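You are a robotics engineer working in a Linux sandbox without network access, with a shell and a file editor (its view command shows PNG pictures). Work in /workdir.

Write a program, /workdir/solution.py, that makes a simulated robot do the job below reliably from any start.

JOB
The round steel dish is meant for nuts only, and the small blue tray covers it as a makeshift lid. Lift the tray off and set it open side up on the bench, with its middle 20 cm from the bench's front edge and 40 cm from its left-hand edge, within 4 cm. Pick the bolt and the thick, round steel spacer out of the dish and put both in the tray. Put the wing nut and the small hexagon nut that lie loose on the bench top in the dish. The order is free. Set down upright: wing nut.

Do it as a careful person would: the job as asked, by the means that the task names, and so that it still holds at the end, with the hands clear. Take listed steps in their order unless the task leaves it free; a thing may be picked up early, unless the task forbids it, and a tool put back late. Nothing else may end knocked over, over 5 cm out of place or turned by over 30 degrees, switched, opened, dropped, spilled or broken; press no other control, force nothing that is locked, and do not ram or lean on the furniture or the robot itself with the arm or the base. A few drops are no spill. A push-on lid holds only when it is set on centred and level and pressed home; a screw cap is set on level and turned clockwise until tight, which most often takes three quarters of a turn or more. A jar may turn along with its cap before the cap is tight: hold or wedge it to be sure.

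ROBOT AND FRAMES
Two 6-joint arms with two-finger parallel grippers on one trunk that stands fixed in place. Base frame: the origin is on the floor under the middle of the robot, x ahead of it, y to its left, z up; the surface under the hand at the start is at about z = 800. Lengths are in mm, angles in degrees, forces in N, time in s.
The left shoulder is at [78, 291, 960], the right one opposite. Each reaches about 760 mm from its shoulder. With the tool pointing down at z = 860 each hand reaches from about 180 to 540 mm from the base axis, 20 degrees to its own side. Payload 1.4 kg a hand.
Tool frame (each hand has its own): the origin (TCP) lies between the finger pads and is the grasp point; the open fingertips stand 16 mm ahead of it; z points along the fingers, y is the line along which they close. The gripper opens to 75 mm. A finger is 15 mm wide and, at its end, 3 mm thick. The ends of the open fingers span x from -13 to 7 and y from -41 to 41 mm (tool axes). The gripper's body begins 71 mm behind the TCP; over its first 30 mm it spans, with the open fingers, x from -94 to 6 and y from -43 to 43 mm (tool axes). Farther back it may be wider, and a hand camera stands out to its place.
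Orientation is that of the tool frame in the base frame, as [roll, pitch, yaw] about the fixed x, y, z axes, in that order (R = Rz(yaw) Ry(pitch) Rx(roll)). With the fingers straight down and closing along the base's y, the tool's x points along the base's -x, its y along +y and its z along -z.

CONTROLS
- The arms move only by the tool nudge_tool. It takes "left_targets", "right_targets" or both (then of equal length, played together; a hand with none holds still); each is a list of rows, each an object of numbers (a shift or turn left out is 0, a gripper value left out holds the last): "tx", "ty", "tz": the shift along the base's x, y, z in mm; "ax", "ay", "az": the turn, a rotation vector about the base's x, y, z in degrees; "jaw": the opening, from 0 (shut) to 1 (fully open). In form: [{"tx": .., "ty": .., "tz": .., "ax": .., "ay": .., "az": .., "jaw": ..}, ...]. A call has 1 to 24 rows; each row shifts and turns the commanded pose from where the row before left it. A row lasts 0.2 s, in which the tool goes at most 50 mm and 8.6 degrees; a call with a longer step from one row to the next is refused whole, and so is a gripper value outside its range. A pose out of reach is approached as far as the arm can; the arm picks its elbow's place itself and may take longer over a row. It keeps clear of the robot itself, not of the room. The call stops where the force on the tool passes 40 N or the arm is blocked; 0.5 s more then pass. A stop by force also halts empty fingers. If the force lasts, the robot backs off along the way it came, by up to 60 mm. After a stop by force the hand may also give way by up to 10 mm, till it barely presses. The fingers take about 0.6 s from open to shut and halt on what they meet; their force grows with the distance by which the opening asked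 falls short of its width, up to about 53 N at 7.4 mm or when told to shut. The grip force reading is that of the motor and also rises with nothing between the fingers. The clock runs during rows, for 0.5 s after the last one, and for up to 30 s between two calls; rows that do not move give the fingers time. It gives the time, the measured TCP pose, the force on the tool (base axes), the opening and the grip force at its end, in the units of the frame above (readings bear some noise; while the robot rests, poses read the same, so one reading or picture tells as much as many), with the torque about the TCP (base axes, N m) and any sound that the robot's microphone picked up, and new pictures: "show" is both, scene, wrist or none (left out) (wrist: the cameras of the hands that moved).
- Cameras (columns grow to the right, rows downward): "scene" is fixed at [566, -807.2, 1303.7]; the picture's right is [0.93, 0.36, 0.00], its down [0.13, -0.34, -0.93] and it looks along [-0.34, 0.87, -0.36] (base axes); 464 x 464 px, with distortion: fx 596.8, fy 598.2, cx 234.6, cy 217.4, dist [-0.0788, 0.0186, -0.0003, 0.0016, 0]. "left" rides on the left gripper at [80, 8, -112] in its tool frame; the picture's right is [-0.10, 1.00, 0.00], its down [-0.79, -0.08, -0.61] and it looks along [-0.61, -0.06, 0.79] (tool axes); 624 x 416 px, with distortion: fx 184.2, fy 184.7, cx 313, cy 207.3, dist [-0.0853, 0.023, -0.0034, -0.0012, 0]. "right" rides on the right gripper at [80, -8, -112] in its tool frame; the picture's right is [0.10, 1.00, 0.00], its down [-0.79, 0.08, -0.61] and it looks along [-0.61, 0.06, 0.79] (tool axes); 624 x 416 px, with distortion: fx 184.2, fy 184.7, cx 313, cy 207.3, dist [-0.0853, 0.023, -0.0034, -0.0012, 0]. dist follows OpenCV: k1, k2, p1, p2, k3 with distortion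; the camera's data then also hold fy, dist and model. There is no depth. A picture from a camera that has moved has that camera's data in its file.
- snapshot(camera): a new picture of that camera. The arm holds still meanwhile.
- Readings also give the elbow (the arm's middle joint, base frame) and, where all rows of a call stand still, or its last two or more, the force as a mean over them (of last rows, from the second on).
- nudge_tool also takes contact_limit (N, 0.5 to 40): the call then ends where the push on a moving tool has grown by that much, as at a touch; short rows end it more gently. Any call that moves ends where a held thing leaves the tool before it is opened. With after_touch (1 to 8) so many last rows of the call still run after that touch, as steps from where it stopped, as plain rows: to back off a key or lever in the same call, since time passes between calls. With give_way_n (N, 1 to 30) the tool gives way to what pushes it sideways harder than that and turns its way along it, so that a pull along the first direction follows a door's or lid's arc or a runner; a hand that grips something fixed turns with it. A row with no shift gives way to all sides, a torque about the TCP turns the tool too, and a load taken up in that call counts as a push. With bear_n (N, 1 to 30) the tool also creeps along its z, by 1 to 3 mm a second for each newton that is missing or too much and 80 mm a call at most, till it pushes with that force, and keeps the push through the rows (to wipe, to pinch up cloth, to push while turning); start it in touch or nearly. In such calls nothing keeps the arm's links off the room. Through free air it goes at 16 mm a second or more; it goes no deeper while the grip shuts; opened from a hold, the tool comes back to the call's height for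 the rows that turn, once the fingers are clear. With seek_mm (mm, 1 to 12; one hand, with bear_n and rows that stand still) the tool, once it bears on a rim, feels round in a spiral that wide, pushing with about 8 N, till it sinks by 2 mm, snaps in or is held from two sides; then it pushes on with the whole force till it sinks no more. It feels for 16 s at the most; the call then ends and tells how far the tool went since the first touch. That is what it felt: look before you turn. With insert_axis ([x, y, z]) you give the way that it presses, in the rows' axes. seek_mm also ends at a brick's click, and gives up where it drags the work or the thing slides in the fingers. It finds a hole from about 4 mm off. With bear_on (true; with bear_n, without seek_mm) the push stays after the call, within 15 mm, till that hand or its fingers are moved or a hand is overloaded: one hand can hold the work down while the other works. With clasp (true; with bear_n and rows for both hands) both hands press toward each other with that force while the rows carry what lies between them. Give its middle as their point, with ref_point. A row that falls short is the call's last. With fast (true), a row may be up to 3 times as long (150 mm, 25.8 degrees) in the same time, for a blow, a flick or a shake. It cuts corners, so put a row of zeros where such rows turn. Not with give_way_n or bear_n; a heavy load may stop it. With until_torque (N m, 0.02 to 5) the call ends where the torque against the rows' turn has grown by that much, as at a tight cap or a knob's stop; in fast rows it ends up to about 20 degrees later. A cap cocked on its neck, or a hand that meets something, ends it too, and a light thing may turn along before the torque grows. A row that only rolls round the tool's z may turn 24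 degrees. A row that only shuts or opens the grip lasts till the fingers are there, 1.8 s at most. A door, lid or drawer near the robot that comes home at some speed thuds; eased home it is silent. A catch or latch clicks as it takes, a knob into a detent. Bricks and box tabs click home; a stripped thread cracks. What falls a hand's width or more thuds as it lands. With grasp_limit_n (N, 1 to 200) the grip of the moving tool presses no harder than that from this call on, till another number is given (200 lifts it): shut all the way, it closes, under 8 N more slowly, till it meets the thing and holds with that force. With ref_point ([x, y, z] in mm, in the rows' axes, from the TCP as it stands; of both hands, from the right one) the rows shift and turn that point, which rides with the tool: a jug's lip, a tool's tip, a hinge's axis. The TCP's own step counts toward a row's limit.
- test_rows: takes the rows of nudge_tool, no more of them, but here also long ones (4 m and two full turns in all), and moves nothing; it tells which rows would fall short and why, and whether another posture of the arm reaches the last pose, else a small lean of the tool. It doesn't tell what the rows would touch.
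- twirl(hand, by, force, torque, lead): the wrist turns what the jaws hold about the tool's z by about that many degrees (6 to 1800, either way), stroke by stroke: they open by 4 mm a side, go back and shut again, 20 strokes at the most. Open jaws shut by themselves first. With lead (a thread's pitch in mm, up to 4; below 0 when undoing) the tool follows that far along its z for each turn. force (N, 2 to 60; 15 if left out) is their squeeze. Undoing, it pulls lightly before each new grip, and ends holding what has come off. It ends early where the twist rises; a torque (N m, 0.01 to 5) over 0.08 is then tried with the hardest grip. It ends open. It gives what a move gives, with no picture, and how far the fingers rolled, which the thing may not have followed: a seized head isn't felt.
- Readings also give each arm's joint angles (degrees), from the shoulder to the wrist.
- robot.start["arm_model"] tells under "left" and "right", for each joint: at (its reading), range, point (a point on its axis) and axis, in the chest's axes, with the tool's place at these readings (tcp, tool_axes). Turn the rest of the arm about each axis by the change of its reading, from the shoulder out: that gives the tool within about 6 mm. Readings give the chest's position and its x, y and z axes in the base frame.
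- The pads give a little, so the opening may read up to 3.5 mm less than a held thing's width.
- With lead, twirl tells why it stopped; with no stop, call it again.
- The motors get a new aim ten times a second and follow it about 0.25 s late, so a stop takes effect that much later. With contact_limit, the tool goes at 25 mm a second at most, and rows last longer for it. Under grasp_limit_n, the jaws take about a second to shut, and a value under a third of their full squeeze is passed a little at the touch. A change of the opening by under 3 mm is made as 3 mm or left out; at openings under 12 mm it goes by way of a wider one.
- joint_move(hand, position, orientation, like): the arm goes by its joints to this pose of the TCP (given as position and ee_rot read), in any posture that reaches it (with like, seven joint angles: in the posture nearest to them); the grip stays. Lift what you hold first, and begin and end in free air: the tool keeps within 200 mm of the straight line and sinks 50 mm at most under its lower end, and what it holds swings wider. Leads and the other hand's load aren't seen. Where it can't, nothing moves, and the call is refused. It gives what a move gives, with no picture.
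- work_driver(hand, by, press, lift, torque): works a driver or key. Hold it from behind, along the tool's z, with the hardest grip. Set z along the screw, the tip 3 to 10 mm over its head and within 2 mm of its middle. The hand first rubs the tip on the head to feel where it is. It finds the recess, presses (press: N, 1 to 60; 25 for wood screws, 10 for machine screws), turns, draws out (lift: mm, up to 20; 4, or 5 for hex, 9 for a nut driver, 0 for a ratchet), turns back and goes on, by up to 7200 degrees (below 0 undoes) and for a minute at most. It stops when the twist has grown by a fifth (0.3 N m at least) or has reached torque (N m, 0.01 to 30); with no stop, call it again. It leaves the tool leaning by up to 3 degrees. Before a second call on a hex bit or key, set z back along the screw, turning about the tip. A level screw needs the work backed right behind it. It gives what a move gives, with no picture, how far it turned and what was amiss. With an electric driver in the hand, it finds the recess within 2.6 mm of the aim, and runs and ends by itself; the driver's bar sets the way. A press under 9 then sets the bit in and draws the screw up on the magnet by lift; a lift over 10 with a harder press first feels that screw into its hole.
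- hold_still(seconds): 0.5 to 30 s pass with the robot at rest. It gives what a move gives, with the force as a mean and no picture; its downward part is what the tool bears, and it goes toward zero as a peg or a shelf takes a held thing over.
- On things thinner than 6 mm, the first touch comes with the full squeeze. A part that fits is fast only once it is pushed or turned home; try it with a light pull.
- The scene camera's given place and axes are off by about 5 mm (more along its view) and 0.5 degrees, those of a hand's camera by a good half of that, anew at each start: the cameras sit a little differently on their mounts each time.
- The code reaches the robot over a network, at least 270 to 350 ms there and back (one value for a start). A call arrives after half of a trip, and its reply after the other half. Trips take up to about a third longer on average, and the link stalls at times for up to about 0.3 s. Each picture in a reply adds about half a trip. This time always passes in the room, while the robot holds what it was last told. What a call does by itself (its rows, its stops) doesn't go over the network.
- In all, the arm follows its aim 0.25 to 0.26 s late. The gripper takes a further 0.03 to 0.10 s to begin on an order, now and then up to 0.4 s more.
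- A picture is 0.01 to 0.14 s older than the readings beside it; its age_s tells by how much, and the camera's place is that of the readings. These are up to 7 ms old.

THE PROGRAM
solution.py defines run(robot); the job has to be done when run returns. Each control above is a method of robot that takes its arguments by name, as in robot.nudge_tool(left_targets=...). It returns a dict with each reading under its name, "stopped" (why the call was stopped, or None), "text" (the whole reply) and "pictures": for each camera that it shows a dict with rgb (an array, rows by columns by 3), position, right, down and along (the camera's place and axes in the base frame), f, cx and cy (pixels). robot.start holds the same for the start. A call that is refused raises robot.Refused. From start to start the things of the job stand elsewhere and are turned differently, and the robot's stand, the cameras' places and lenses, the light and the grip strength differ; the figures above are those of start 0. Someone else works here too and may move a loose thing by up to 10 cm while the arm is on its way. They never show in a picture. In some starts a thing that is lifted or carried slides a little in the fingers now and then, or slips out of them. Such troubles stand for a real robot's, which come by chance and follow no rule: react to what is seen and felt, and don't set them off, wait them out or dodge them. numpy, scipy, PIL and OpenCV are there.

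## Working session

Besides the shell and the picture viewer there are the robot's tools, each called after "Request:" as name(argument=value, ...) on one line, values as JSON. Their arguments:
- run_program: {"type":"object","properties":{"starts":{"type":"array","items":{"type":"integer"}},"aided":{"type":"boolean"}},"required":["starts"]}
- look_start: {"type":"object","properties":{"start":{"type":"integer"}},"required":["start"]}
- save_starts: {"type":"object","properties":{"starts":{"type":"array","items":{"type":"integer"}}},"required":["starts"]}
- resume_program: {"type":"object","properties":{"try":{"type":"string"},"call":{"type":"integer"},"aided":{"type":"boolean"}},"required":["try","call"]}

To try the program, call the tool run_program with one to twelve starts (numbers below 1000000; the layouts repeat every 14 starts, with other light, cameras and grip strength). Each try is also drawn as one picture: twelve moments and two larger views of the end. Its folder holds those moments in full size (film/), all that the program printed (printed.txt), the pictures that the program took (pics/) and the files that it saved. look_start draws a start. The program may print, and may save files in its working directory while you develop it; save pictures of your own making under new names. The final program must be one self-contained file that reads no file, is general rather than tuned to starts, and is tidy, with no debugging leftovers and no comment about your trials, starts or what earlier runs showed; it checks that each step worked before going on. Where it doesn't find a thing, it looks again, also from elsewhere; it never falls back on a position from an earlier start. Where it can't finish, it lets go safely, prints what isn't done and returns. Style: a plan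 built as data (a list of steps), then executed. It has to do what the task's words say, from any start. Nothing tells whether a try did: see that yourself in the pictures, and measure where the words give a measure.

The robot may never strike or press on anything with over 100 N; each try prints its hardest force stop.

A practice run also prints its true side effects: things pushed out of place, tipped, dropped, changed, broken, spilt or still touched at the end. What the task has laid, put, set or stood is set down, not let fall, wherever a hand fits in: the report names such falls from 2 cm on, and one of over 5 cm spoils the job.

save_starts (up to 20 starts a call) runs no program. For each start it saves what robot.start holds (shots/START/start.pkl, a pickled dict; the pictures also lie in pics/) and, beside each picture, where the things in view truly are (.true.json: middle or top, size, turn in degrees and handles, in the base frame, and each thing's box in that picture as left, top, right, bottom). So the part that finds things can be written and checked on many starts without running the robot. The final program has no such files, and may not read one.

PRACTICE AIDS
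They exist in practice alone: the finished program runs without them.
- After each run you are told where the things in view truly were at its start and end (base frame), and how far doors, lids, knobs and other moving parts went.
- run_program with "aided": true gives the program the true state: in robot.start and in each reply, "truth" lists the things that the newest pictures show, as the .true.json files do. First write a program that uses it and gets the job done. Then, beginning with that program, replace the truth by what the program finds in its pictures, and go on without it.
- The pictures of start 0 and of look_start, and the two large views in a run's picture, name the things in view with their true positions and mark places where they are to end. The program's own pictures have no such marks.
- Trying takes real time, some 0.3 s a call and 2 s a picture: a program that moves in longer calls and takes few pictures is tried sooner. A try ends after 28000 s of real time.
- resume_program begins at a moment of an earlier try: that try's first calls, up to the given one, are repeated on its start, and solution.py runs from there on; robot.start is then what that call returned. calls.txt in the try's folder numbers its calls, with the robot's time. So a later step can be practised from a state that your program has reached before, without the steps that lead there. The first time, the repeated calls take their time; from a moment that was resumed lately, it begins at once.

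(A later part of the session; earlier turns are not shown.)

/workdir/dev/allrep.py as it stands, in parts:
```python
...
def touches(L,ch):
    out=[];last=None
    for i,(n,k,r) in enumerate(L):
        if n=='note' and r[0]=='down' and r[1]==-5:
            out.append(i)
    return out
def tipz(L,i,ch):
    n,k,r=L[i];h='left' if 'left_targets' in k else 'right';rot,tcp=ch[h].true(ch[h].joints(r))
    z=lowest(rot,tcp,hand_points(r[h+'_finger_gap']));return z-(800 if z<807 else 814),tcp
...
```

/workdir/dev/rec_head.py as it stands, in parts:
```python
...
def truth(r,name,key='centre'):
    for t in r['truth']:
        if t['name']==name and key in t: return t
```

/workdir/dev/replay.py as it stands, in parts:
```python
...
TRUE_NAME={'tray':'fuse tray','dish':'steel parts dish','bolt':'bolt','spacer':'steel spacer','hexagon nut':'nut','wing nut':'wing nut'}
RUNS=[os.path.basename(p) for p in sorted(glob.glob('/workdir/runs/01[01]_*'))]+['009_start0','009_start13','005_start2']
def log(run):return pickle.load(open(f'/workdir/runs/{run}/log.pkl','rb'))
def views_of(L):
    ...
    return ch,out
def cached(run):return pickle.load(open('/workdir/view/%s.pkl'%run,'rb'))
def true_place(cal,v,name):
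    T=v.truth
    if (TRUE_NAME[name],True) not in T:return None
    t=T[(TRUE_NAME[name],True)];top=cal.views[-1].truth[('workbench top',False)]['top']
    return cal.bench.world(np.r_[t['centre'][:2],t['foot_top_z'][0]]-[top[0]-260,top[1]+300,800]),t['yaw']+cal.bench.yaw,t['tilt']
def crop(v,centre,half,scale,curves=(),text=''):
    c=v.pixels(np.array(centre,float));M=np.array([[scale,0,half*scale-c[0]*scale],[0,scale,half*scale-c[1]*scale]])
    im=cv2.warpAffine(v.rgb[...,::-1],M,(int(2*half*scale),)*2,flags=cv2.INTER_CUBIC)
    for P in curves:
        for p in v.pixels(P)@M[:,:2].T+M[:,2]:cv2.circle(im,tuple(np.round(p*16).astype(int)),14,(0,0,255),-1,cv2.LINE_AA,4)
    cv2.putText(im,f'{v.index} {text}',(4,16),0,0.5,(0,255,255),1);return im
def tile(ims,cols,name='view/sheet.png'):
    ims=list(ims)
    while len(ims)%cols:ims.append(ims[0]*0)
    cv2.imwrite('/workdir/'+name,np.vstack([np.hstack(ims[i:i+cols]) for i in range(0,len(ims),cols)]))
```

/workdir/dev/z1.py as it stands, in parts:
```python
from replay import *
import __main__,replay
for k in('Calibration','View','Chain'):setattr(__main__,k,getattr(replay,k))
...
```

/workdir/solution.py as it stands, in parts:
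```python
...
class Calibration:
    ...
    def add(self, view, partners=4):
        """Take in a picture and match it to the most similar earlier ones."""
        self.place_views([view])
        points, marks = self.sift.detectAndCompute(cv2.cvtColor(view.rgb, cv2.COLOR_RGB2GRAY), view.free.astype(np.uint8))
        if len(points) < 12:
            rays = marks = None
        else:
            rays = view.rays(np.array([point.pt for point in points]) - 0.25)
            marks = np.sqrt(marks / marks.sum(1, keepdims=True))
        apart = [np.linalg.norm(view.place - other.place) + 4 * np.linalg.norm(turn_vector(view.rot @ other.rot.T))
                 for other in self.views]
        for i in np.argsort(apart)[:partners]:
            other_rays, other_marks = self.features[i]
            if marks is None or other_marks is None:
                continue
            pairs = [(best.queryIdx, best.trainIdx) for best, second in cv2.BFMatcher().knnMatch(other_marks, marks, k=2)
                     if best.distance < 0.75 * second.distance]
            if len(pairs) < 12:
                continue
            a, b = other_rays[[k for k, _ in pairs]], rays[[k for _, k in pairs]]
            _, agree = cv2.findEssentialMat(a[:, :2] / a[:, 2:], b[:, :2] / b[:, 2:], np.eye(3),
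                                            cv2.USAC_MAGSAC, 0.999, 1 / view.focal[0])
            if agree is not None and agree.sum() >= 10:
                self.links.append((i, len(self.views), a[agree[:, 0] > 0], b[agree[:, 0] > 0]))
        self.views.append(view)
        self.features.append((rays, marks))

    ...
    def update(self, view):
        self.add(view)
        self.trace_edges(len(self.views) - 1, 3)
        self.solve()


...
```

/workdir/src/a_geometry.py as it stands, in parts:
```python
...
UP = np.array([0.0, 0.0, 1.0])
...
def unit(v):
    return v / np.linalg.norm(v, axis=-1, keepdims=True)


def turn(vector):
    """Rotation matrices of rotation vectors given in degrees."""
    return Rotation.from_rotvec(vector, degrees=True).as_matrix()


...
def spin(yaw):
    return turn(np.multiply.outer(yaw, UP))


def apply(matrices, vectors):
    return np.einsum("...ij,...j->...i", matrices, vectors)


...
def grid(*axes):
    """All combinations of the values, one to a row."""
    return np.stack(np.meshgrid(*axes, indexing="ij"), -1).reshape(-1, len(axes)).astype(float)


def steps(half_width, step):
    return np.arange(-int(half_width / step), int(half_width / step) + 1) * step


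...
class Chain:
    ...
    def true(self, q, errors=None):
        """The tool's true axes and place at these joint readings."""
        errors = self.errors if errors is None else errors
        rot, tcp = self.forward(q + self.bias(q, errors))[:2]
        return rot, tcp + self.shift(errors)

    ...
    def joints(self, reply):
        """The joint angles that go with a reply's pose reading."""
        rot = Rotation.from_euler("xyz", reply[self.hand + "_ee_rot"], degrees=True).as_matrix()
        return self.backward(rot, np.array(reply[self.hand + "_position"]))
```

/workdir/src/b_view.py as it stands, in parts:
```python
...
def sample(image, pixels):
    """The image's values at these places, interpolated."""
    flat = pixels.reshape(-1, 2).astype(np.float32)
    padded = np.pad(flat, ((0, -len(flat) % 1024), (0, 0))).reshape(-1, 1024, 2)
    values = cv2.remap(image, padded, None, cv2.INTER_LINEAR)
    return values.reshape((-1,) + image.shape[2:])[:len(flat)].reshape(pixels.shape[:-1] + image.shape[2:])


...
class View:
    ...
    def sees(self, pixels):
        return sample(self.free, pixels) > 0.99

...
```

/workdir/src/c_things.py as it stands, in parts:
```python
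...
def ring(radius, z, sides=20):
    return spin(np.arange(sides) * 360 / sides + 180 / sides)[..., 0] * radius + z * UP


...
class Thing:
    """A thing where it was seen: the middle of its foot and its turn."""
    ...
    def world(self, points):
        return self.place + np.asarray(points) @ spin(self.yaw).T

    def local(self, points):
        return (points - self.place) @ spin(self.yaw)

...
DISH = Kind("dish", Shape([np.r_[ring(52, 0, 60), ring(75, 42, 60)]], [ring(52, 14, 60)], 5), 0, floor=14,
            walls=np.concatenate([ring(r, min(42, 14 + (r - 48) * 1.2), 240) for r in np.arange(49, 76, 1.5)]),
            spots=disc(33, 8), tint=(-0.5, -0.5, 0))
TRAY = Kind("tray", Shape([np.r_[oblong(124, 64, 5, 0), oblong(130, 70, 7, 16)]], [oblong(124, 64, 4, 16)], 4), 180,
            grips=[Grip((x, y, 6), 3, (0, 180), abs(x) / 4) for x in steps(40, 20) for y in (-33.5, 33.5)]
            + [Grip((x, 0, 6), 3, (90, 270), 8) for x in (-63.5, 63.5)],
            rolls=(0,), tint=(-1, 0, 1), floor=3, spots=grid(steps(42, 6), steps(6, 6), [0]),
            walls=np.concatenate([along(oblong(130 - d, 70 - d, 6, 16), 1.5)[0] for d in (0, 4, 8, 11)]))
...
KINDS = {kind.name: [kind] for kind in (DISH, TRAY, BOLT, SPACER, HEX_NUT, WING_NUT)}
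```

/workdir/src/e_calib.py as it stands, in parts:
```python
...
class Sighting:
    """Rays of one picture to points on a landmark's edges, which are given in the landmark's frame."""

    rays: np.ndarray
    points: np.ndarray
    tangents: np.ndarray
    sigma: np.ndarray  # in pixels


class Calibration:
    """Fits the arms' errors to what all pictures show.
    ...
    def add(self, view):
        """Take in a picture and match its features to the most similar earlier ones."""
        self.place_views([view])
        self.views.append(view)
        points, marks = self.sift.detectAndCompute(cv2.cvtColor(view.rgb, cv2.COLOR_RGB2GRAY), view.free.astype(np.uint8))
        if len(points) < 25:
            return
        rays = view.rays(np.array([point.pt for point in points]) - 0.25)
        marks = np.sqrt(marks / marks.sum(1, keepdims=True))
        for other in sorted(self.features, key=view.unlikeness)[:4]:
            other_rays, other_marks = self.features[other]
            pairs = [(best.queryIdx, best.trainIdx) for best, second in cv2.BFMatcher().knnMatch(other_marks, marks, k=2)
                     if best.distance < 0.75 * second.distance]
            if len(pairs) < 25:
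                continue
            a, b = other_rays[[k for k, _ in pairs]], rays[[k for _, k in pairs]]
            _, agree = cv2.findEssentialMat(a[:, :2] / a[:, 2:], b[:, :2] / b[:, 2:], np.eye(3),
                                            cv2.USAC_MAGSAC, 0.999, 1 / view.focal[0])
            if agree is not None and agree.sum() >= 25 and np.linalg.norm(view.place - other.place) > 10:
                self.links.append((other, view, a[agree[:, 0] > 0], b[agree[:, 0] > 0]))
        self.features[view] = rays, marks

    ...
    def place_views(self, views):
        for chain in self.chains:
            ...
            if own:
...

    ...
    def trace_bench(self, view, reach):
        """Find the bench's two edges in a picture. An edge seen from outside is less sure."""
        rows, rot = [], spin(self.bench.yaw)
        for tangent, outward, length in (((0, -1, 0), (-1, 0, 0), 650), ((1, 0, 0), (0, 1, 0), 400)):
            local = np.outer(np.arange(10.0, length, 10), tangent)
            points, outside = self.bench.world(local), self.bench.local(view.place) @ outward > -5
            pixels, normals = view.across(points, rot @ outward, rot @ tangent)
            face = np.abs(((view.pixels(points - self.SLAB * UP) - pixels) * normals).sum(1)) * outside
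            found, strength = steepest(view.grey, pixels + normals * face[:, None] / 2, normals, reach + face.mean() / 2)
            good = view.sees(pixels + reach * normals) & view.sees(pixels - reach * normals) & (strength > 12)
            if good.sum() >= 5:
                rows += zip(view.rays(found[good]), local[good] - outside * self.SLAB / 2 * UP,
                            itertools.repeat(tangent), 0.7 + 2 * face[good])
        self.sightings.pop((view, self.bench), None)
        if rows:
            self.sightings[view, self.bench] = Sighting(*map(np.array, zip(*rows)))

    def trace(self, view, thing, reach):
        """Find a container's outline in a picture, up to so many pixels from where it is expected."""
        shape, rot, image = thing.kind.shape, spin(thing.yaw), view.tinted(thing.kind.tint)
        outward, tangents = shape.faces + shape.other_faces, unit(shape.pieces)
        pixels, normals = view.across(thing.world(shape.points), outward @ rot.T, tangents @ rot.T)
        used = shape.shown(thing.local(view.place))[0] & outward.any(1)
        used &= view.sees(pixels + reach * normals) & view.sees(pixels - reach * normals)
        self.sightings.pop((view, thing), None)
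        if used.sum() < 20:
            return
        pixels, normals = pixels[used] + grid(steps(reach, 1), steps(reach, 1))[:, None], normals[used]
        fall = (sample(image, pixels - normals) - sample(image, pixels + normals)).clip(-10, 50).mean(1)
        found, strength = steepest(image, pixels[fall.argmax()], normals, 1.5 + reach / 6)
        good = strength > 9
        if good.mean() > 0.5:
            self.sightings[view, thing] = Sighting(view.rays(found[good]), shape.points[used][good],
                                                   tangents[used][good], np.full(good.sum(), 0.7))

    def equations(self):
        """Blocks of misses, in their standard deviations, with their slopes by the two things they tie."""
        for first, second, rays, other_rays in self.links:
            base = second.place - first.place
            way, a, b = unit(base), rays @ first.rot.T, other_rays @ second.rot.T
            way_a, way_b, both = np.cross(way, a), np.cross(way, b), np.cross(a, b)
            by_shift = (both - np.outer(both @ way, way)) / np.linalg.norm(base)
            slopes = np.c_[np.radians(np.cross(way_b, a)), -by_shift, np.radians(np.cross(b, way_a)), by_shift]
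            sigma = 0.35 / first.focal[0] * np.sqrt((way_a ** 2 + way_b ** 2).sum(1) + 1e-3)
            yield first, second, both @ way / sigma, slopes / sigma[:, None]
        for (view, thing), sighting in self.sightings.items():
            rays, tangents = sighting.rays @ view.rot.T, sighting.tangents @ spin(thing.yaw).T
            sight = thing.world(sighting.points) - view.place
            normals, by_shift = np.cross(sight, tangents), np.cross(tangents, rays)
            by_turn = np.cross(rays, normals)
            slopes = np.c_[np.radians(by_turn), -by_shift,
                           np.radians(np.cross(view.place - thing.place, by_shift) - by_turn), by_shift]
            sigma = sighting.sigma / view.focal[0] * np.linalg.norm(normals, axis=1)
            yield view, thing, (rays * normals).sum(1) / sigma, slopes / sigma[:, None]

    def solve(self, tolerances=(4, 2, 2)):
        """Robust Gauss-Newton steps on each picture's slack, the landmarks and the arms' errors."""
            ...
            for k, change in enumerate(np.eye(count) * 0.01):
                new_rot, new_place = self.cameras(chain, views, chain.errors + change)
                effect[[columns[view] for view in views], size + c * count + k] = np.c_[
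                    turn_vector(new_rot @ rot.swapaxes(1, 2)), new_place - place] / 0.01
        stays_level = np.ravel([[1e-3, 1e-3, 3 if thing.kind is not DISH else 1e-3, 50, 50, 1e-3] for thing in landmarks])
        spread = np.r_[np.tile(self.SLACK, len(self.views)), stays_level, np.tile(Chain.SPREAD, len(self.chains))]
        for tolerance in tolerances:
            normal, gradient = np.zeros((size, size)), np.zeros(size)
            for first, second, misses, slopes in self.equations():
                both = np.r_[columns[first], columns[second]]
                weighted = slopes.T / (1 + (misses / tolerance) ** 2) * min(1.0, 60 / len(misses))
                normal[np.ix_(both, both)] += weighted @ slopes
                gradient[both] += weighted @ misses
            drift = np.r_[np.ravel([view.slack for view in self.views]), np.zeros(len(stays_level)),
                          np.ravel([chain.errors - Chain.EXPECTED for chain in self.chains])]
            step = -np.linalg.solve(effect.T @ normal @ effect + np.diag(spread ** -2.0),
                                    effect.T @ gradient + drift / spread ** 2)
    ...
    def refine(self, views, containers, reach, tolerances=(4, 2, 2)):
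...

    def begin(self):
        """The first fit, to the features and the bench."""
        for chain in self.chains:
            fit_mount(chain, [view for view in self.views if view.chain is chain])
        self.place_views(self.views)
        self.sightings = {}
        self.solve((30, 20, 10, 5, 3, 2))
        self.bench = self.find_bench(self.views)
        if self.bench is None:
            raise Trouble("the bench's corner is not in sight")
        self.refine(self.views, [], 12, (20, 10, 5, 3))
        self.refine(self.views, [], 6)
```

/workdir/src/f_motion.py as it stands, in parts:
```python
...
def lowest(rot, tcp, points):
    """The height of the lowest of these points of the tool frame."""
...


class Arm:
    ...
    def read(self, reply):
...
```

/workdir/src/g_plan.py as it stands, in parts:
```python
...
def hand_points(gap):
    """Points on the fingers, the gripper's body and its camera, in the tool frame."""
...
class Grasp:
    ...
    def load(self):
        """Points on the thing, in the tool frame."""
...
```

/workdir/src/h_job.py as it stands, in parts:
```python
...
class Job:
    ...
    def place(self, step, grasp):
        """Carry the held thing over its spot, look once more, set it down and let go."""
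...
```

View /workdir/view/sheet.png

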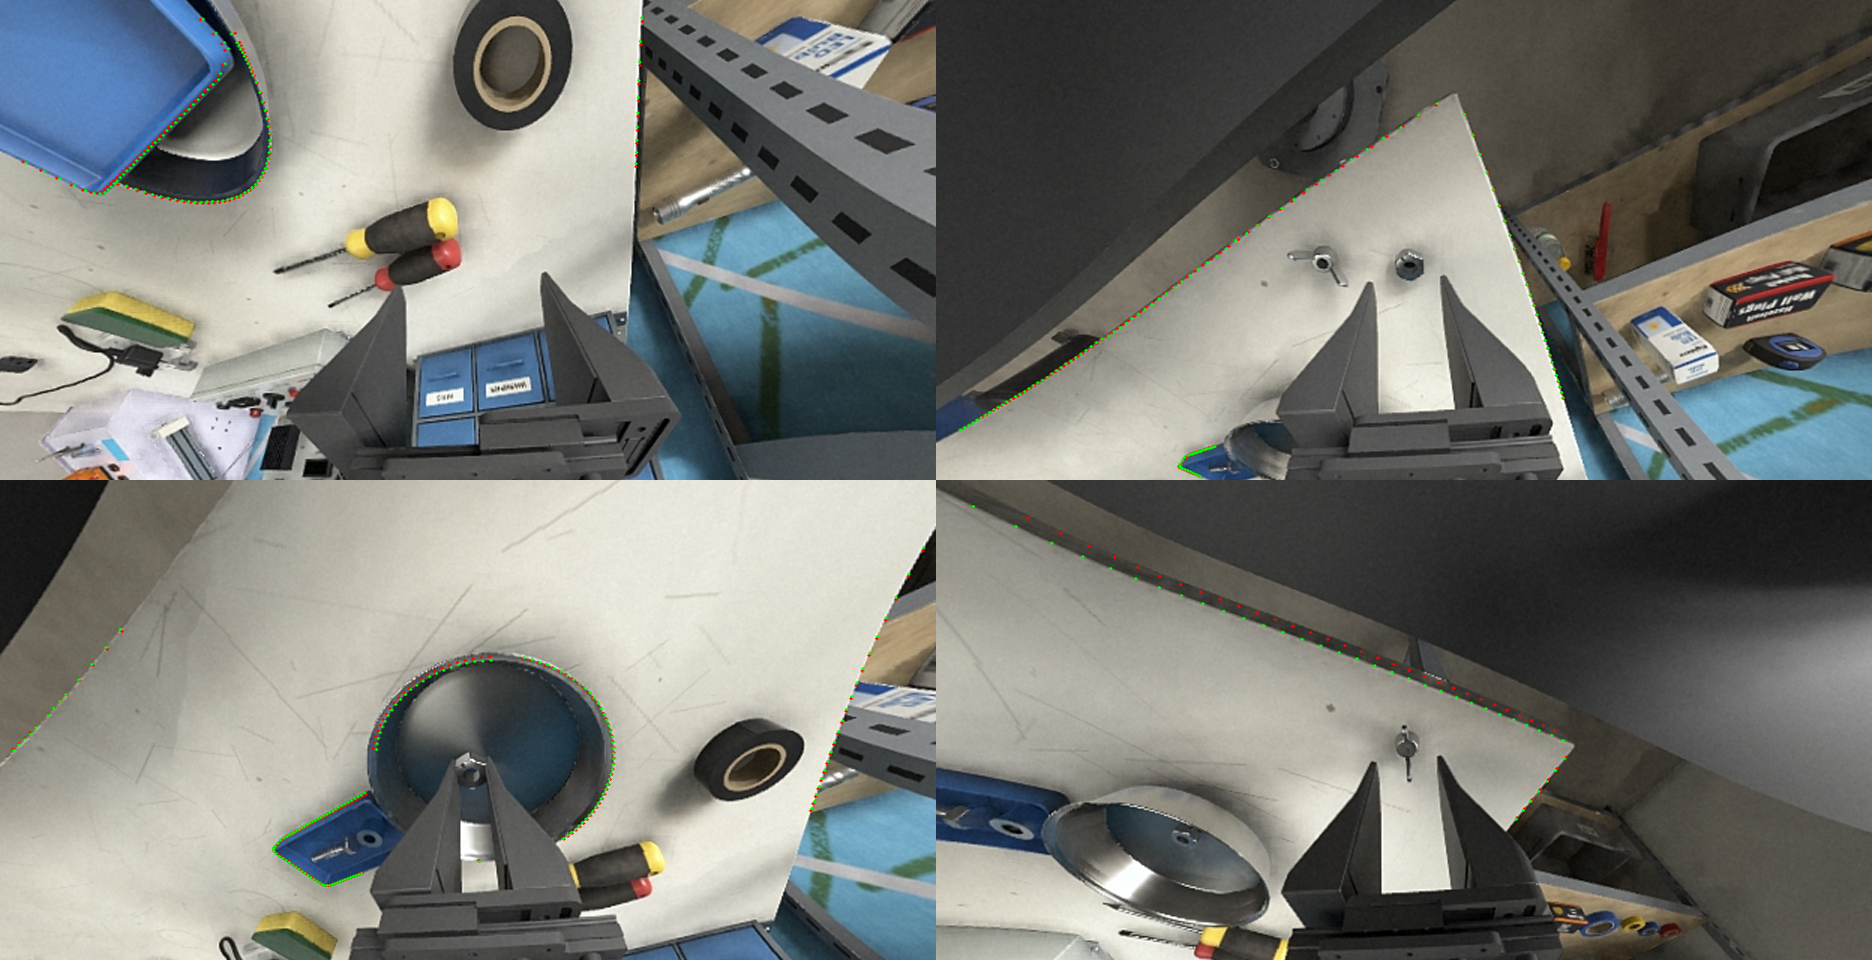

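```bash
cd /workdir/dev && cat > t_evo.py <<'EOF'
from allrep import *
run=sys.argv[1];use_names=sys.argv[2].split(',')
L=log(run);ch,V=views_of(L);cal=Calibration(list(ch.values()));T=touches(L,ch)
def rep(tag):print(tag,np.round([(tipz(L,i-1,ch)[0]+7)%14-7 for i in T],1),cal.bench.place[:2],'L',ch['left'].errors[[1,2,3,6,7,8,12,13,14]])
for v in V[:12]:cal.add(v)
cal.begin();rep('bench')
things={}
for name,kind in (('dish',DISH),('tray',TRAY)):
    p,yaw,_=true_place(cal,V[11],name)
    if name in use_names:things[name]=Thing(kind,p,yaw)
cal.refine(V[:12],things.values(),12,(20,10,5,3));rep('r12');cal.refine(V[:12],things.values(),5);cal.refine(V[:12],things.values(),3);rep('r3');prev=V[11]
for j,v in enumerate(V[12:],12):
    cal.add(v)
    for name,t in things.items():
        a,b=(w.truth[(TRUE_NAME[name],True)] for w in (v,prev))
        if np.abs(np.subtract(a['centre'],b['centre'])).max()>1:
            p,yaw,_=true_place(cal,v,name);things[name]=Thing(t.kind,p,yaw)
    prev=v;use=[t for n,t in things.items() if true_place(cal,v,n)[2]<2 and not(n=='tray' and v.held and v.gap<4)]
    cal.refine([v],use,5);cal.refine([v],use,3)
    if v.chain.hand=='left' and j<28 or j%4==0:rep(f'{v.index}{v.chain.hand[0]}')
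EOF
export OMP_NUM_THREADS=1 OPENBLAS_NUM_THREADS=1; python3 t_evo.py 010_start18 dish,tray > /tmp/a & python3 t_evo.py 010_start18 none >/tmp/b; wait; cat /tmp/a; echo; cat /tmp/b;  python3 t_evo.py 010_start18 dish > /tmp/a & python3 t_evo.py 010_start18 tray >/tmp/b; wait; echo; cat /tmp/a; echo; cat /tmp/b
```

```text
bench [2.2 1.1 3.2 3.5] [190.09 260.74] L [-0.04 -0.01  3.07  1.05  1.03  4.89  0.17  0.18  1.41]
r12 [4.6 3.  5.8 5.8] [187.62 263.24] L [ 0.18  0.04  2.89 -2.32  2.52  7.29  0.16  0.2   1.46]
r3 [3.3 2.1 4.8 4.7] [190.25 263.79] L [0.08 0.03 3.04 0.05 1.95 6.2  0.11 0.19 1.48]
46r [2.7 1.6 5.  4.9] [189.88 263.61] L [ 0.06  0.03  3.03 -0.36  1.84  6.47  0.12  0.2   1.47]
68r [2.3 1.5 5.4 5.3] [189.22 263.99] L [ 0.1   0.04  3.02 -0.83  2.18  6.85  0.13  0.2   1.44]
96r [2.2 1.3 5.5 5.4] [189.22 264.17] L [ 0.1   0.04  3.01 -0.88  2.37  6.92  0.14  0.2   1.44]
122l [2.3 1.4 5.5 5.5] [188.66 263.2 ] L [ 0.19  0.4   2.56 -0.44  2.32  6.51  0.11  0.24  1.5 ]
134l [2.3 1.4 6.5 6.7] [188.35 263.14] L [ 0.63  0.23  2.26 -0.56  2.73  7.47  0.18  0.15  1.44]
141l [ 2.3  1.3 -6.9 -6.6] [188.14 263.13] L [ 0.95  0.08  2.07 -0.7   3.01  8.01  0.23  0.07  1.41]
144l [2.3 1.3 6.7 7. ] [188.41 263.12] L [ 0.87  0.02  2.17 -0.8   2.98  7.73  0.23  0.06  1.36]
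156l [2.3 1.4 6.7 7. ] [188.69 263.4 ] L [ 0.76  0.07  2.31 -0.38  2.74  7.77  0.29  0.04  1.4 ]
173l [2.3 1.4 6.3 6.6] [189.05 263.37] L [0.44 0.12 2.42 0.28 2.18 8.21 0.46 0.23 1.39]

bench [2.2 1.1 3.2 3.5] [190.09 260.74] L [-0.04 -0.01  3.07  1.05  1.03  4.89  0.17  0.18  1.41]
r12 [ 0.8 -0.2  1.7  2.3] [190.35 258.56] L [-0.08 -0.07  3.04  1.34 -0.02  3.6   0.18  0.17  1.37]
r3 [2.3 1.2 3.2 3.5] [190.18 260.61] L [-0.04 -0.02  3.06  1.07  0.97  4.91  0.18  0.18  1.42]
46r [1.2 0.2 3.3 3.5] [189.91 260.9 ] L [-0.05 -0.01  3.05  0.78  1.41  4.97  0.17  0.18  1.43]
68r [3.4 2.2 3.5 3.7] [189.25 264.42] L [-0.08 -0.    3.06  0.01  5.28  5.12  0.16  0.18  1.46]
96r [3.8 2.7 3.5 3.7] [189.1  265.27] L [-0.09  0.    3.07 -0.15  6.16  5.14  0.16  0.19  1.46]
122l [4.2 3.1 3.4 3.7] [188.86 265.02] L [ 0.01  0.13  2.83 -0.31  6.39  4.91  0.17  0.19  1.51]
134l [4.2 3.1 2.8 2.9] [189.13 265.64] L [-0.04  0.29  2.99 -0.16  5.96  4.12  0.15  0.22  1.5 ]
141l [4.2 3.1 2.5 2.6] [189.18 265.49] L [ 0.01  0.21  3.01 -0.12  6.1   3.92  0.17  0.21  1.51]
144l [4.2 3.1 2.7 2.8] [189.11 265.47] L [ 0.07  0.26  2.92 -0.06  6.11  4.05  0.18  0.21  1.55]
156l [2.3 1.4 2.8 2.9] [189.58 263.42] L [0.09 0.27 2.98 0.08 3.19 4.15 0.17 0.21 1.64]
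173l [2.3 1.5 3.1 3.2] [189.83 263.6 ] L [0.12 0.22 2.95 0.19 3.26 4.68 0.25 0.23 1.43]

bench [2.2 1.1 3.2 3.5] [190.09 260.74] L [-0.04 -0.01  3.07  1.05  1.03  4.89  0.17  0.18  1.41]
r12 [3.1 1.3 2.9 2.9] [187.24 262.01] L [-0.16  0.15  3.24 -1.97  2.13  4.26  0.08  0.22  1.43]
r3 [6.2 4.4 4.  3.9] [188.6  263.86] L [-0.16  0.17  3.25 -0.34  2.82  5.42  0.12  0.23  1.36]
46r [-6.9  5.3  4.   4. ] [188.63 264.25] L [-0.11  0.17  3.25  0.18  3.07  5.5   0.13  0.22  1.33]
68r [4.2 3.  4.5 4.4] [188.79 264.63] L [-0.13  0.17  3.22  0.01  2.91  5.97  0.14  0.23  1.33]
96r [2.6 1.7 4.5 4.4] [188.94 264.8 ] L [-0.17  0.17  3.21 -0.21  3.    5.98  0.13  0.23  1.35]
122l [2.9 1.9 5.3 5.3] [188.06 264.53] L [-0.02  0.56  2.72 -0.21  3.06  6.28  0.11  0.25  1.36]
134l [2.9 1.9 6.5 6.6] [187.45 264.32] L [ 0.55  0.27  2.35 -0.67  3.52  7.37  0.14  0.17  1.18]
141l [3.  1.9 6.7 6.9] [187.3  264.06] L [ 0.86  0.06  2.22 -0.8   3.75  7.47  0.14  0.1   1.11]
144l [3.  1.9 6.3 6.5] [187.54 264.04] L [ 0.79  0.02  2.3  -0.89  3.72  7.15  0.13  0.09  1.08]
156l [3.  1.9 6.3 6.4] [187.8  264.38] L [ 0.7   0.08  2.46 -0.43  3.39  7.03  0.13  0.08  1.11]
173l [3.1 2.  6.  6.3] [188.53 264.41] L [0.49 0.19 2.4  0.31 2.98 7.42 0.29 0.24 0.89]

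bench [2.2 1.1 3.2 3.5] [190.09 260.74] L [-0.04 -0.01  3.07  1.05  1.03  4.89  0.17  0.18  1.41]
r12 [ 0.7 -0.   2.2  2.2] [190.85 259.35] L [-0.03 -0.08  2.86 -0.23 -0.77  3.82  0.15  0.22  2.26]
r3 [ 0.7 -0.   2.1  2.1] [190.97 259.38] L [-0.05 -0.05  2.99  0.03 -1.01  3.72  0.14  0.22  2.31]
46r [ 0.6 -0.2  2.9  2.9] [190.4  260.13] L [ 0.02 -0.04  2.96 -0.21 -0.71  4.53  0.16  0.22  2.23]
68r [0.9 0.2 3.7 3.6] [189.57 260.86] L [ 0.07 -0.03  2.93 -0.84 -0.13  5.31  0.18  0.22  2.16]
96r [1.  0.3 3.9 3.9] [189.61 261.28] L [ 0.07 -0.02  2.92 -0.89  0.14  5.6   0.18  0.22  2.14]
122l [1.2 0.6 4.  3.9] [188.85 260.65] L [ 0.09  0.13  2.74 -0.77  0.18  5.47  0.19  0.26  2.2 ]
134l [1.2 0.6 3.5 3.6] [189.06 260.74] L [ 0.01  0.21  2.84 -0.37  0.15  5.19  0.28  0.24  2.34]
141l [1.1 0.6 3.2 3.4] [189.01 260.5 ] L [ 0.1   0.14  2.87 -0.27  0.24  4.99  0.33  0.2   2.4 ]
144l [1.1 0.6 3.2 3.4] [189.12 260.57] L [ 0.13  0.24  2.81 -0.26  0.19  4.74  0.3   0.18  2.45]
156l [1.2 0.6 2.9 3.2] [189.33 260.76] L [0.06 0.3  2.85 0.08 0.37 4.65 0.33 0.19 2.45]
173l [1.3 0.7 2.7 3.1] [189.65 260.61] L [0.14 0.15 2.89 0.2  0.57 4.61 0.36 0.17 2.14]
```

```bash
cd /workdir && cat > src/d_search.py <<'EOF'
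# ---------------------------------------------------------------- finding things


def edge_field(view, blur=0.7, within=None):
    """Each pixel's edge as a vector at twice its angle, of length 1 at most, and whether the pixel counts."""
    image = cv2.GaussianBlur(view.rgb.astype(np.float32), (0, 0), blur)
    dx, dy = (cv2.Scharr(image, -1, *order) / 32 for order in ((1, 0), (0, 1)))
    energy, counts = (dx * dx + dy * dy).mean(2), view.free.copy()
    if within is not None:
        outline = cv2.convexHull(view.pixels(within).round().astype(np.int32))
        counts *= cv2.fillConvexPoly(np.zeros_like(counts), outline, 1)
    scale = PAR['own'] * energy + (1 - PAR['own']) * cv2.GaussianBlur(energy, (0, 0), PAR['wide'] * blur) + PAR['k'] * np.median(energy) + PAR['c']
    return np.dstack([(dy * dy - dx * dx).mean(2) / scale, -2 * (dx * dy).mean(2) / scale, np.ones_like(scale)]) * counts[..., None]


def agreement(kind, fields, centre, offsets, rots):
    """How well the pictures' edges agree with the shape, for each offset from the centre and each turn."""
    shape, matched, seen = kind.shape, 0.0, 0.0
    for view, edges in fields.items():
        turns, shown = np.nonzero(shape.shown((view.place - centre) @ rots)[1])
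        points = centre + apply(rots[turns], shape.points[shown])
        pixels = view.pixels(points)
        moves = view.pixels(points + np.eye(3)[:, None]) - pixels
        ways = np.einsum("kc,ckp->kp", apply(rots[turns], shape.pieces[shown]), moves) @ [1, 1j]
        lengths = np.abs(ways) + 1e-6
        doubled = ways ** 2 / lengths
        values = sample(edges, np.float32(pixels) + np.tensordot(np.float32(offsets), np.float32(moves), 1))
        by_turn = np.eye(len(rots), dtype=np.float32)[turns]
        matched = matched + (values[..., 0] * np.float32(doubled.real) + values[..., 1] * np.float32(doubled.imag)) @ by_turn
        seen = seen + (values[..., 2] * np.float32(lengths)) @ by_turn
    return matched / (seen + PAR['len'])


def best_fit(kind, fields, centre, half_width, step, yaws):
    offsets = grid(steps(half_width, step), steps(half_width, step), [0])
    scores = agreement(kind, fields, centre, offsets, spin(yaws))
    site, k = np.unravel_index(scores.argmax(), scores.shape)
    return Thing(kind, centre + offsets[site], yaws[k], scores[site, k])


def polish(thing, fields, step, turn_step):
    for part in (0.5, 0.2):
        yaws = thing.yaw + (steps(2, 1) * part * turn_step if thing.kind.period else np.zeros(1))
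        thing = best_fit(thing.kind, fields, thing.place, 3.1 * part * step, part * step, yaws)
    return thing


PAR = dict(own=0.3, wide=2.5, k=2.0, c=0.5, len=40)
EOF
cd dev && cat > z5.py <<'EOF'
# close-ups with the fitted shape: z5.py name maxdist runs...
from replay import *
name=sys.argv[1];kind=KINDS[name][0];ims=[];rng=np.random.default_rng(int(os.environ.get('SEED',0)))
for run in sys.argv[3:] or RUNS[:11]:
    cal=cached(run);c=[]
    for v in cal.views:
        tp=true_place(cal,v,name)
        if tp is None or tp[2]>1 or min(abs(tp[0][2]-z) for z in(800,803,814))>1.1:continue
        p,yaw,_=tp
        if np.linalg.norm(v.place-p)<float(sys.argv[2]) and v.sees(v.pixels(p+ring(14,5,8))).all():c.append((v,p,yaw))
    if not c:continue
    v,p,yaw=c[rng.integers(len(c))];F={v:edge_field(v)}
    t=polish(best_fit(kind,F,p,5,1,np.array([yaw,yaw+180])),F,1,5)
    s=kind.shape;P=t.world(s.points[s.shown(t.local(v.place))[1]]);h=26 if name!='bolt' else 44
    ims+=[crop(v,t.place+7*UP,h,150/h,[],f'{t.score:.2f} {(t.place-p)[:2].round(1)}'),crop(v,t.place+7*UP,h,150/h,[P],run[4:])]
tile(ims[:18],6)
EOF
python3 z5.py "wing nut" 190 && echo ok
```

```text
ok
```

View /workdir/view/sheet.png

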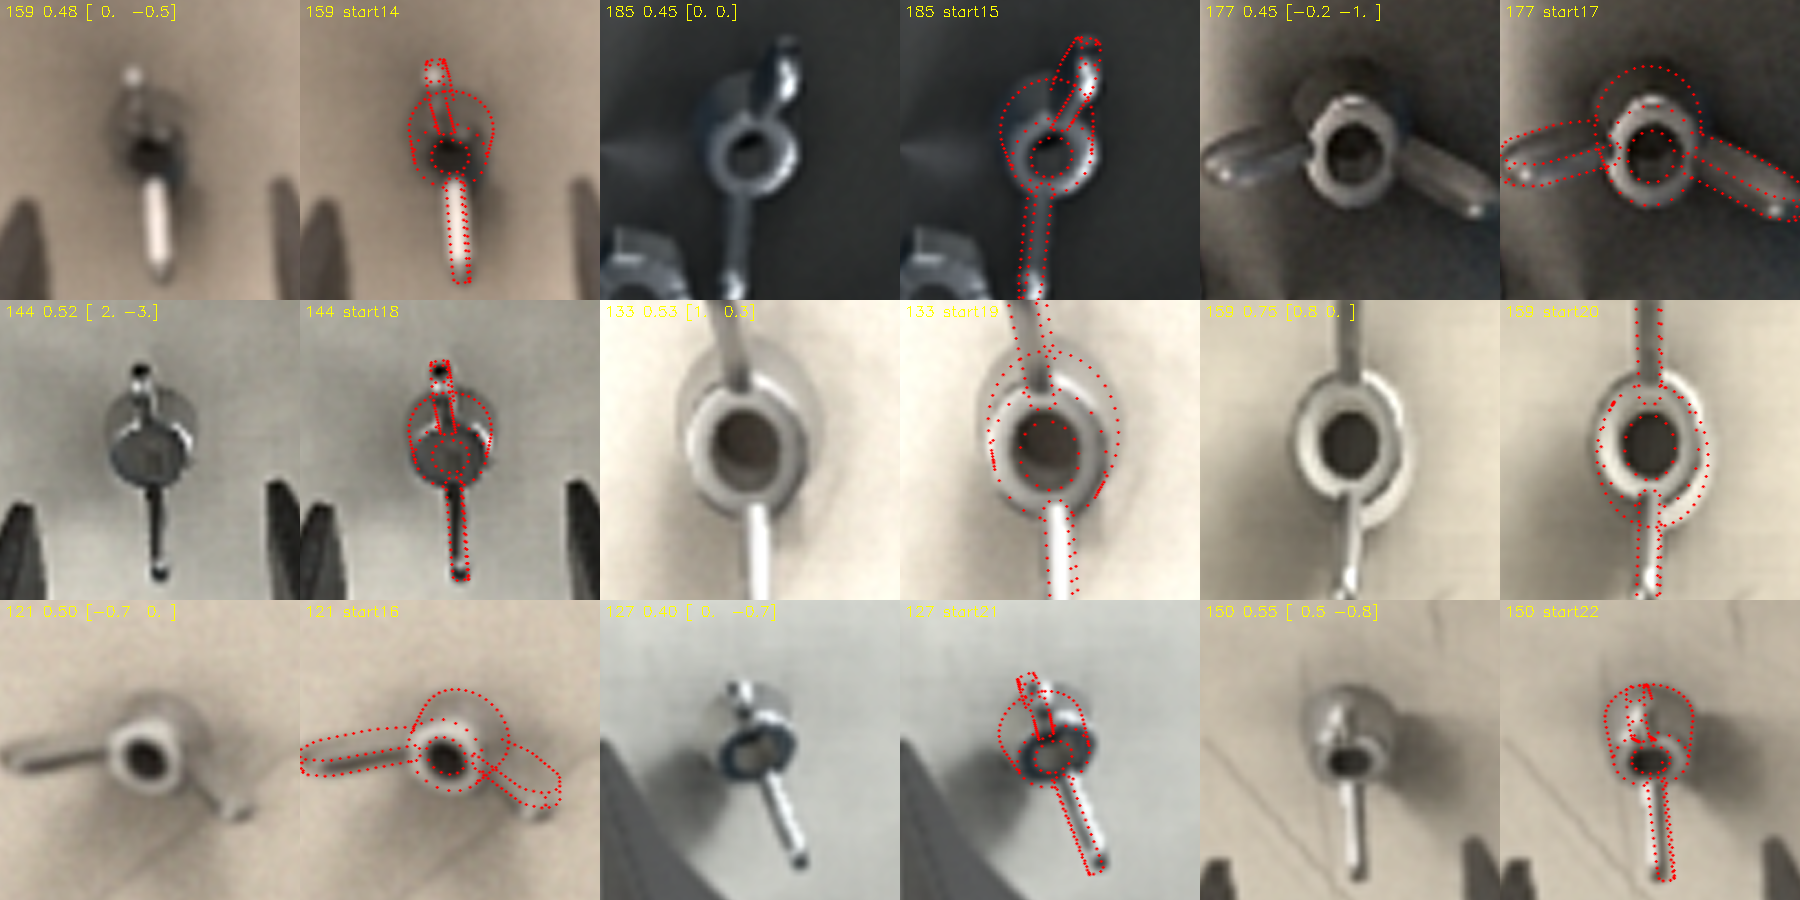

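```bash
cd /workdir/dev && cat > t_touch.py <<'EOF'
from replay import *
for run in RUNS[:14]:
    L=log(run);s=''
    for i,(n,k,r) in enumerate(L):
        if n=='note' and r[0]=='above' and L[i+2][0]=='note' and L[i+2][2][0]=='down':
            F=[L[j][2][('left' if 'left_targets' in L[j][1] else 'right')+'_contact_force'][2] for j in (i-1,i+1,i+3)]
            s+=' (%.1f %.1f %.1f|%.0f %.0f %.0f)'%(r[1][2],L[i+2][2][2][2],L[i+4][2][2][2],*F)
    print(run[4:],s,' set',[round(float(r[1][2]),1) for n,k,r in L if n=='note' and r[0]=='set'])
EOF
python3 t_touch.py
```

```text
start14  (1.6 1.6 0.9|0 1 5) (2.5 -0.6 -1.8|1 1 4) (2.4 -0.5 -1.1|2 2 5) (3.8 0.1 -0.1|2 4 9)  set [3.5, -0.5, -1.2, -0.0, 0.1]
start15  (1.3 0.1 -0.2|0 -0 4) (3.0 -0.5 -1.0|2 2 2) (3.0 2.9 2.8|1 2 6) (2.8 1.0 0.8|2 4 5)  set [-0.8, -0.5, -1.6, 2.4, 2.0]
start17  (1.1 -1.0 -1.0|-0 -1 4) (3.4 -0.8 -1.0|2 3 4) (2.3 -0.1 -0.2|2 3 6) (3.3 -0.4 -0.6|2 2 4)  set [-2.2, -1.0, 0.4, 1.1, -0.1]
start18  (3.9 0.8 0.6|-0 -0 4) (3.9 0.5 -0.0|1 2 5) (2.6 -0.7 -0.9|1 4 7) (2.3 0.6 0.3|2 4 10)  set [-0.3, 0.9, 9.8, 1.5, 1.2]
start19  (2.6 2.2 -4.8|1 -1 2) (2.7 2.5 -1.2|0 -0 1) (3.3 -2.8 -3.0|2 0 2) (3.1 -1.4 -2.8|3 2 4)  set [-0.1, -2.9, -0.5, -2.2, -2.0]
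start20  (4.3 -0.1 -4.6|1 2 1) (3.5 -0.9 -2.7|2 2 3) (3.1 -0.2 -3.0|2 2 4) (3.1 -1.8 -3.0|2 1 3) (2.7 0.4 0.2|2 5 6)  set [3.6, -0.6, 1.4, -1.4, -1.5]
start16  (7.2 1.3 1.1|2 2 3) (3.5 0.3 -1.3|2 2 2) (2.2 -0.5 -1.0|2 4 6) (3.9 0.2 -0.1|3 2 6)  set [1.8, 0.5, -0.8, -0.8, -0.5]
start21  (4.3 0.5 -2.3|2 2 1) (5.5 -0.3 -1.4|3 1 1) (3.6 -0.1 -0.6|2 2 6) (4.0 -0.4 -0.7|1 2 4)  set [-0.8, -1.0, 6.2, 0.6, 1.2]
start22  (4.4 0.3 -1.0|1 0 2) (5.9 -0.0 -2.0|2 1 -0) (4.5 0.3 -0.0|2 0 5) (3.9 0.7 0.5|1 2 5)  set [3.8, -0.1, 0.4, -1.0, -0.7]
start23  (2.3 0.4 -1.1|2 -0 3) (4.3 -1.3 -1.2|1 1 4) (2.3 0.7 0.3|1 1 4) (2.3 -0.2 -0.6|1 3 4)  set [-0.9, -0.1, -0.6, -0.1, 0.0]
start24  (3.4 -0.7 -1.4|2 1 2) (4.7 2.3 -1.5|1 0 3) (1.9 -1.1 -1.5|1 2 5) (3.2 -0.5 -1.0|1 3 5)  set [4.8, -1.2, 4.2, 1.1, -0.4]
start25  (41.5 41.1 41.0|18 18 21) (12.3 12.2 11.9|7 8 8) (7.7 4.4 4.3|2 4 6) (1.9 -0.1 -2.4|-1 1 1) (4.9 1.9 -4.6|2 1 2) (4.5 0.9 -1.6|2 2 3)  set [-2.9, -1.5, -2.6, 0.6, -2.4]
start26  (3.8 -0.1 -2.4|2 -1 4) (6.1 0.7 -0.9|2 1 3) (4.8 0.3 -3.0|1 1 0) (3.9 0.1 -2.5|1 1 3)  set [1.0, 0.3, 2.1, -2.7, -3.0]
start27  (4.0 0.5 -2.4|2 3 3) (3.8 -1.3 -3.6|1 2 1) (5.5 1.1 -1.8|2 1 3) (1.3 0.0 -1.4|1 1 2)  set [2.5, 0.3, -0.0, -0.6, 0.7]
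```

```bash
cd /workdir && python3 - <<'EOF'
p='/workdir/src/e_calib.py';s=open(p).read()
s=s.replace('''    sigma: np.ndarray  # in pixels
''','''    sigma: np.ndarray  # each point's error, in pixels
    swell: float  # by how many pixels the whole outline may seem too wide or too narrow
''')
s=s.replace('''        if len(points) < 25:
            return''','''        if len(points) < 12:
            return''').replace("if len(pairs) < 25:","if len(pairs) < 12:").replace("agree.sum() >= 25","agree.sum() >= 10")
s=s.replace("key=view.unlikeness)[:4]","key=view.unlikeness)[:8]")
s=s.replace('''        for tangent, outward, length in (((0, -1, 0), (-1, 0, 0), 650), ((1, 0, 0), (0, 1, 0), 400)):
            local = np.outer(np.arange(10.0, length, 10), tangent)
''','''        for tangent, outward, start, end in (((0, 1, 0), (-1, 0, 0), -650, 0), ((1, 0, 0), (0, 1, 0), 10, 400)):
            local = np.outer(np.arange(start, end, 10.0), tangent) - PAR['bevel'] * UP
''')
s=s.replace("Sighting(*map(np.array, zip(*rows)))","Sighting(*map(np.array, zip(*rows)), PAR['bswell'])")
s=s.replace('''        outward, tangents = shape.faces + shape.other_faces, unit(shape.pieces)
''','''        eye, outward = thing.local(view.place), shape.faces + shape.other_faces
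        tangents = unit(shape.pieces * np.copysign(1, (np.cross(shape.points - eye, shape.pieces) * outward).sum(1))[:, None])
''').replace("shape.shown(thing.local(view.place))[0]","shape.shown(eye)[0]")
s=s.replace("np.full(good.sum(), 0.7))","np.full(good.sum(), 0.7), PAR[thing.kind.name])")
s=s.replace('''            yield view, thing, (rays * normals).sum(1) / sigma, slopes / sigma[:, None]
''','''            block, swell = np.c_[(rays * normals).sum(1), slopes] / sigma[:, None], sighting.swell / sighting.sigma
            block -= np.outer(swell, swell @ block) * (1 - (1 + swell @ swell) ** -0.5) / (swell @ swell)
            yield view, thing, block[:, 0], block[:, 1:]
''')
s=s.replace('''    def equations(self):''','''    def equations(self, fewest):''').replace('''            base = second.place - first.place
''','''            if len(rays) < fewest:
                continue
            base = second.place - first.place
''').replace("in self.equations():","in self.equations(fewest=25 if tolerance > 4 else PAR['few']):")
s=s.replace("self.solve((30, 20, 10, 5, 3, 2))","self.solve((30, 20, 10, 5, 5))").replace("(20, 10, 5, 3))","(20, 10, 5, 5))")
open(p,'w').write(s)
p='/workdir/src/d_search.py';s=open(p).read()
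s=s.replace("len=40)","len=40, bevel=0, bswell=0.2, dish=1.5, tray=0.3, few=10)")
open(p,'w').write(s)
EOF
cat > dev/prep.py <<'EOF'
# cache views and links of each run
from replay import *
from multiprocessing import Pool
def one(run):
    L=log(run);ch,V=views_of(L);cal=Calibration(list(ch.values()))
    for v in V[:45]:cal.add(v)
    T=[]
    for i,(n,k,r) in enumerate(L):
        if n=='note' and r[0]=='down' and r[1]==-5:
            n,k,rr=L[i-1];h='left' if 'left_targets' in k else 'right'
            if r[2][2]>-3.2 and r[2][2]<3:T.append((i,ch[h],ch[h].joints(rr),rr[h+'_finger_gap'],rr[h+'_contact_force'][2]))
    cal.sift=None;cal.features=None;cal.touches=T
    pickle.dump(cal,open('/workdir/view/%s.raw'%run,'wb'))
if __name__=='__main__':
    with Pool(2) as p:p.map(one,sys.argv[1:] or RUNS)
EOF
cat > dev/allrep.py <<'EOF'
# calibration with containers started from the truth; pickles the result
from replay import *
import replay
from multiprocessing import Pool
def tipz(t):
    rot,tcp=t[1].true(t[2]);z=lowest(rot,tcp,hand_points(t[3]));return z-(800 if z<807 else 814)
def one(run):
    cal=pickle.load(open('/workdir/view/%s.raw'%run,'rb'));V,links=cal.views,cal.links
    def upto(n):cal.views=V[:n];cal.links=[l for l in links if l[1] in cal.views];cal.place_views(V)
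    def place(v,name):
        cal.views,keep=V,cal.views;r=true_place(cal,v,name);cal.views=keep;return r
    upto(12);cal.begin();T=cal.touches;z0=[tipz(t) for t in T]
    things={}
    for name,kind in (('dish',DISH),('tray',TRAY)):
        p,yaw,_=place(V[11],name)
        if PAR[name]:things[name]=Thing(kind,p,yaw)
    cal.refine(V[:12],things.values(),10,(20,10,5,5));cal.refine(V[:12],things.values(),5);cal.refine(V[:12],things.values(),3)
    z1=[tipz(t) for t in T];prev=V[11];z2=[]
    for j,v in enumerate(V[12:],12):
        if not PAR.get('save') and (not T or v.index>T[-1][0]):break
        upto(j+1)
        for name,t in things.items():
            a,b=(w.truth[(TRUE_NAME[name],True)] for w in (v,prev))
            if np.abs(np.subtract(a['centre'],b['centre'])).max()>1:
                p,yaw,_=place(v,name);things[name]=Thing(t.kind,p,yaw)
        prev=v;use=[t for n,t in things.items() if place(v,n)[2]<2 and not(n=='tray' and v.held and v.gap<4)]
        cal.refine([v],use,6,(5,4));cal.refine([v],use,3,(3,2))
        z2+=[tipz(t) for t in T if v.index<t[0]<(V[j+1].index if j+1<len(V) else 1e9)]
    if PAR.get('save'):cal.things=things;pickle.dump(cal,open('/workdir/view/%s.pkl'%run,'wb'))
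    return run,z0,z1,z2,[c.errors for c in cal.chains],np.array([v.slack for v in cal.views])
if __name__=='__main__':
    for spec in sys.argv[1:]:
        base=dict(PAR);PAR.update(eval('dict(%s)'%spec))
        if 'code' in PAR:exec(PAR['code'],replay.__dict__)
        with Pool(2) as p:R=p.map(one,RUNS if PAR.get('save') else RUNS[:14],1)
        if PAR.get('v'):
            for r in R:print(r[0],np.round(r[1],1),np.round(r[2],1),np.round(r[3],1))
            E=np.array([r[4] for r in R]).reshape(-1,15);print(E.mean(0));print(E.std(0))
        Z=[np.concatenate([r[k] for r in R]) for k in(1,2,3)]
        print(spec,' | '.join('%.1f±%.1f [%.1f %.1f]'%(z.mean(),z.std(),z.min(),z.max()) for z in Z),np.concatenate([r[5] for r in R]).std(0),flush=True)
        PAR.clear();PAR.update(base)
EOF
cd dev; export OMP_NUM_THREADS=1 OPENBLAS_NUM_THREADS=1; time python3 prep.py; time python3 allrep.py v=1 few=25 dish=0 bevel=1.5
```

```text
010_start14 [ 3.3  3.4 -5.7 -6.5] [3.2 2.6 0.4 2. ] [ 1.1  1.4 -0.9  1. ]
010_start15 [3.9 3.2 2.3 2.2] [2.8 1.5 0.4 0.6] [2.  1.  1.7 0.8]
010_start17 [ 2.9  2.3 -1.7 -2.2] [1.5 0.5 1.4 0.8] [ 1.9  1.   1.1 -0.3]
010_start18 [ 3.2  2.1 -0.1 -0.3] [3.4 2.1 3.1 3. ] [1.9 1.2 3.5 2.9]
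010_start19 [ 2.2 -0.4 -0.6] [ 0.8 -1.5 -1.9] [ 1.4 -1.5 -1.9]
010_start20 [ 4.8  6.9 -7.2 -9.4] [0.9 1.  0.2 0.9] [-0.1 -0.3 -1.3  0.7]
011_start16 [5.4 4.3 0.3 1.1] [5.1 3.7 0.8 0.8] [1.5 0.5 0.1 0.6]
011_start21 [ 0.1 -0.  -1.9 -2.1] [-0.6 -1.3 -0.6 -0.8] [ 0.8  0.4 -0.7 -1.4]
011_start22 [3.6 4.6 2.4 3.7] [ 0.3  1.1 -0.4  0.9] [-0.4  0.3 -0.2  0.7]
011_start23 [ 1.   1.1 -2.6 -1.5] [ 0.5  0.5 -0.1  0.8] [ 0.3  0.4  0.5 -0.1]
011_start24 [ 0.1  0.5 -2.9 -2.4] [-0.   0.1 -2.5 -2.1] [ 0.6  0.3 -1.5 -0.8]
011_start25 [4.4 2.3] [3.1 0.4] [ 0.7 -0.7]
011_start26 [2.  6.1 3.3 1.3] [-0.6  3.6  0.7 -1.3] [-1.7  2.8 -0.4 -1.5]
011_start27 [3.6 2.7 2.9] [-1.7 -1.7 -2. ] [-0.6 -1.2 -1. ]
[-0.17 -0.43 -0.09  0.82  0.07 -0.97  0.   -0.    2.93 -0.04 -0.02 -0.01  0.36  0.16  1.37]
[0.3  0.4  0.35 2.43 1.49 2.36 1.27 1.56 1.19 0.19 0.17 0.4  0.14 0.1  0.44]
v=1 1.0±3.3 [-9.4 6.9] | 0.7±1.7 [-2.5 5.1] | 0.3±1.2 [-1.9 3.5] [0.13 0.09 0.12 0.44 0.55 0.54]
few=25 0.8±3.4 [-8.9 6.9] | 0.8±1.5 [-2.2 4.4] | 0.5±1.4 [-1.9 5.7] [0.13 0.08 0.11 0.4  0.52 0.48]
dish=0 1.0±3.3 [-9.4 6.9] | 0.1±1.5 [-2.8 3.4] | 0.4±1.2 [-2.1 2.7] [0.12 0.09 0.12 0.44 0.51 0.5 ]
bevel=1.5 0.0±3.1 [-10.8 5.6] | 0.5±1.8 [-3.1 4.7] | 0.2±1.2 [-2.2 3.7] [0.14 0.09 0.12 0.44 0.57 0.57]
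real	1m30.203s
user	2m44.356s
sys	0m7.205s

real	2m12.232s
user	3m59.306s
sys	0m3.839s
```

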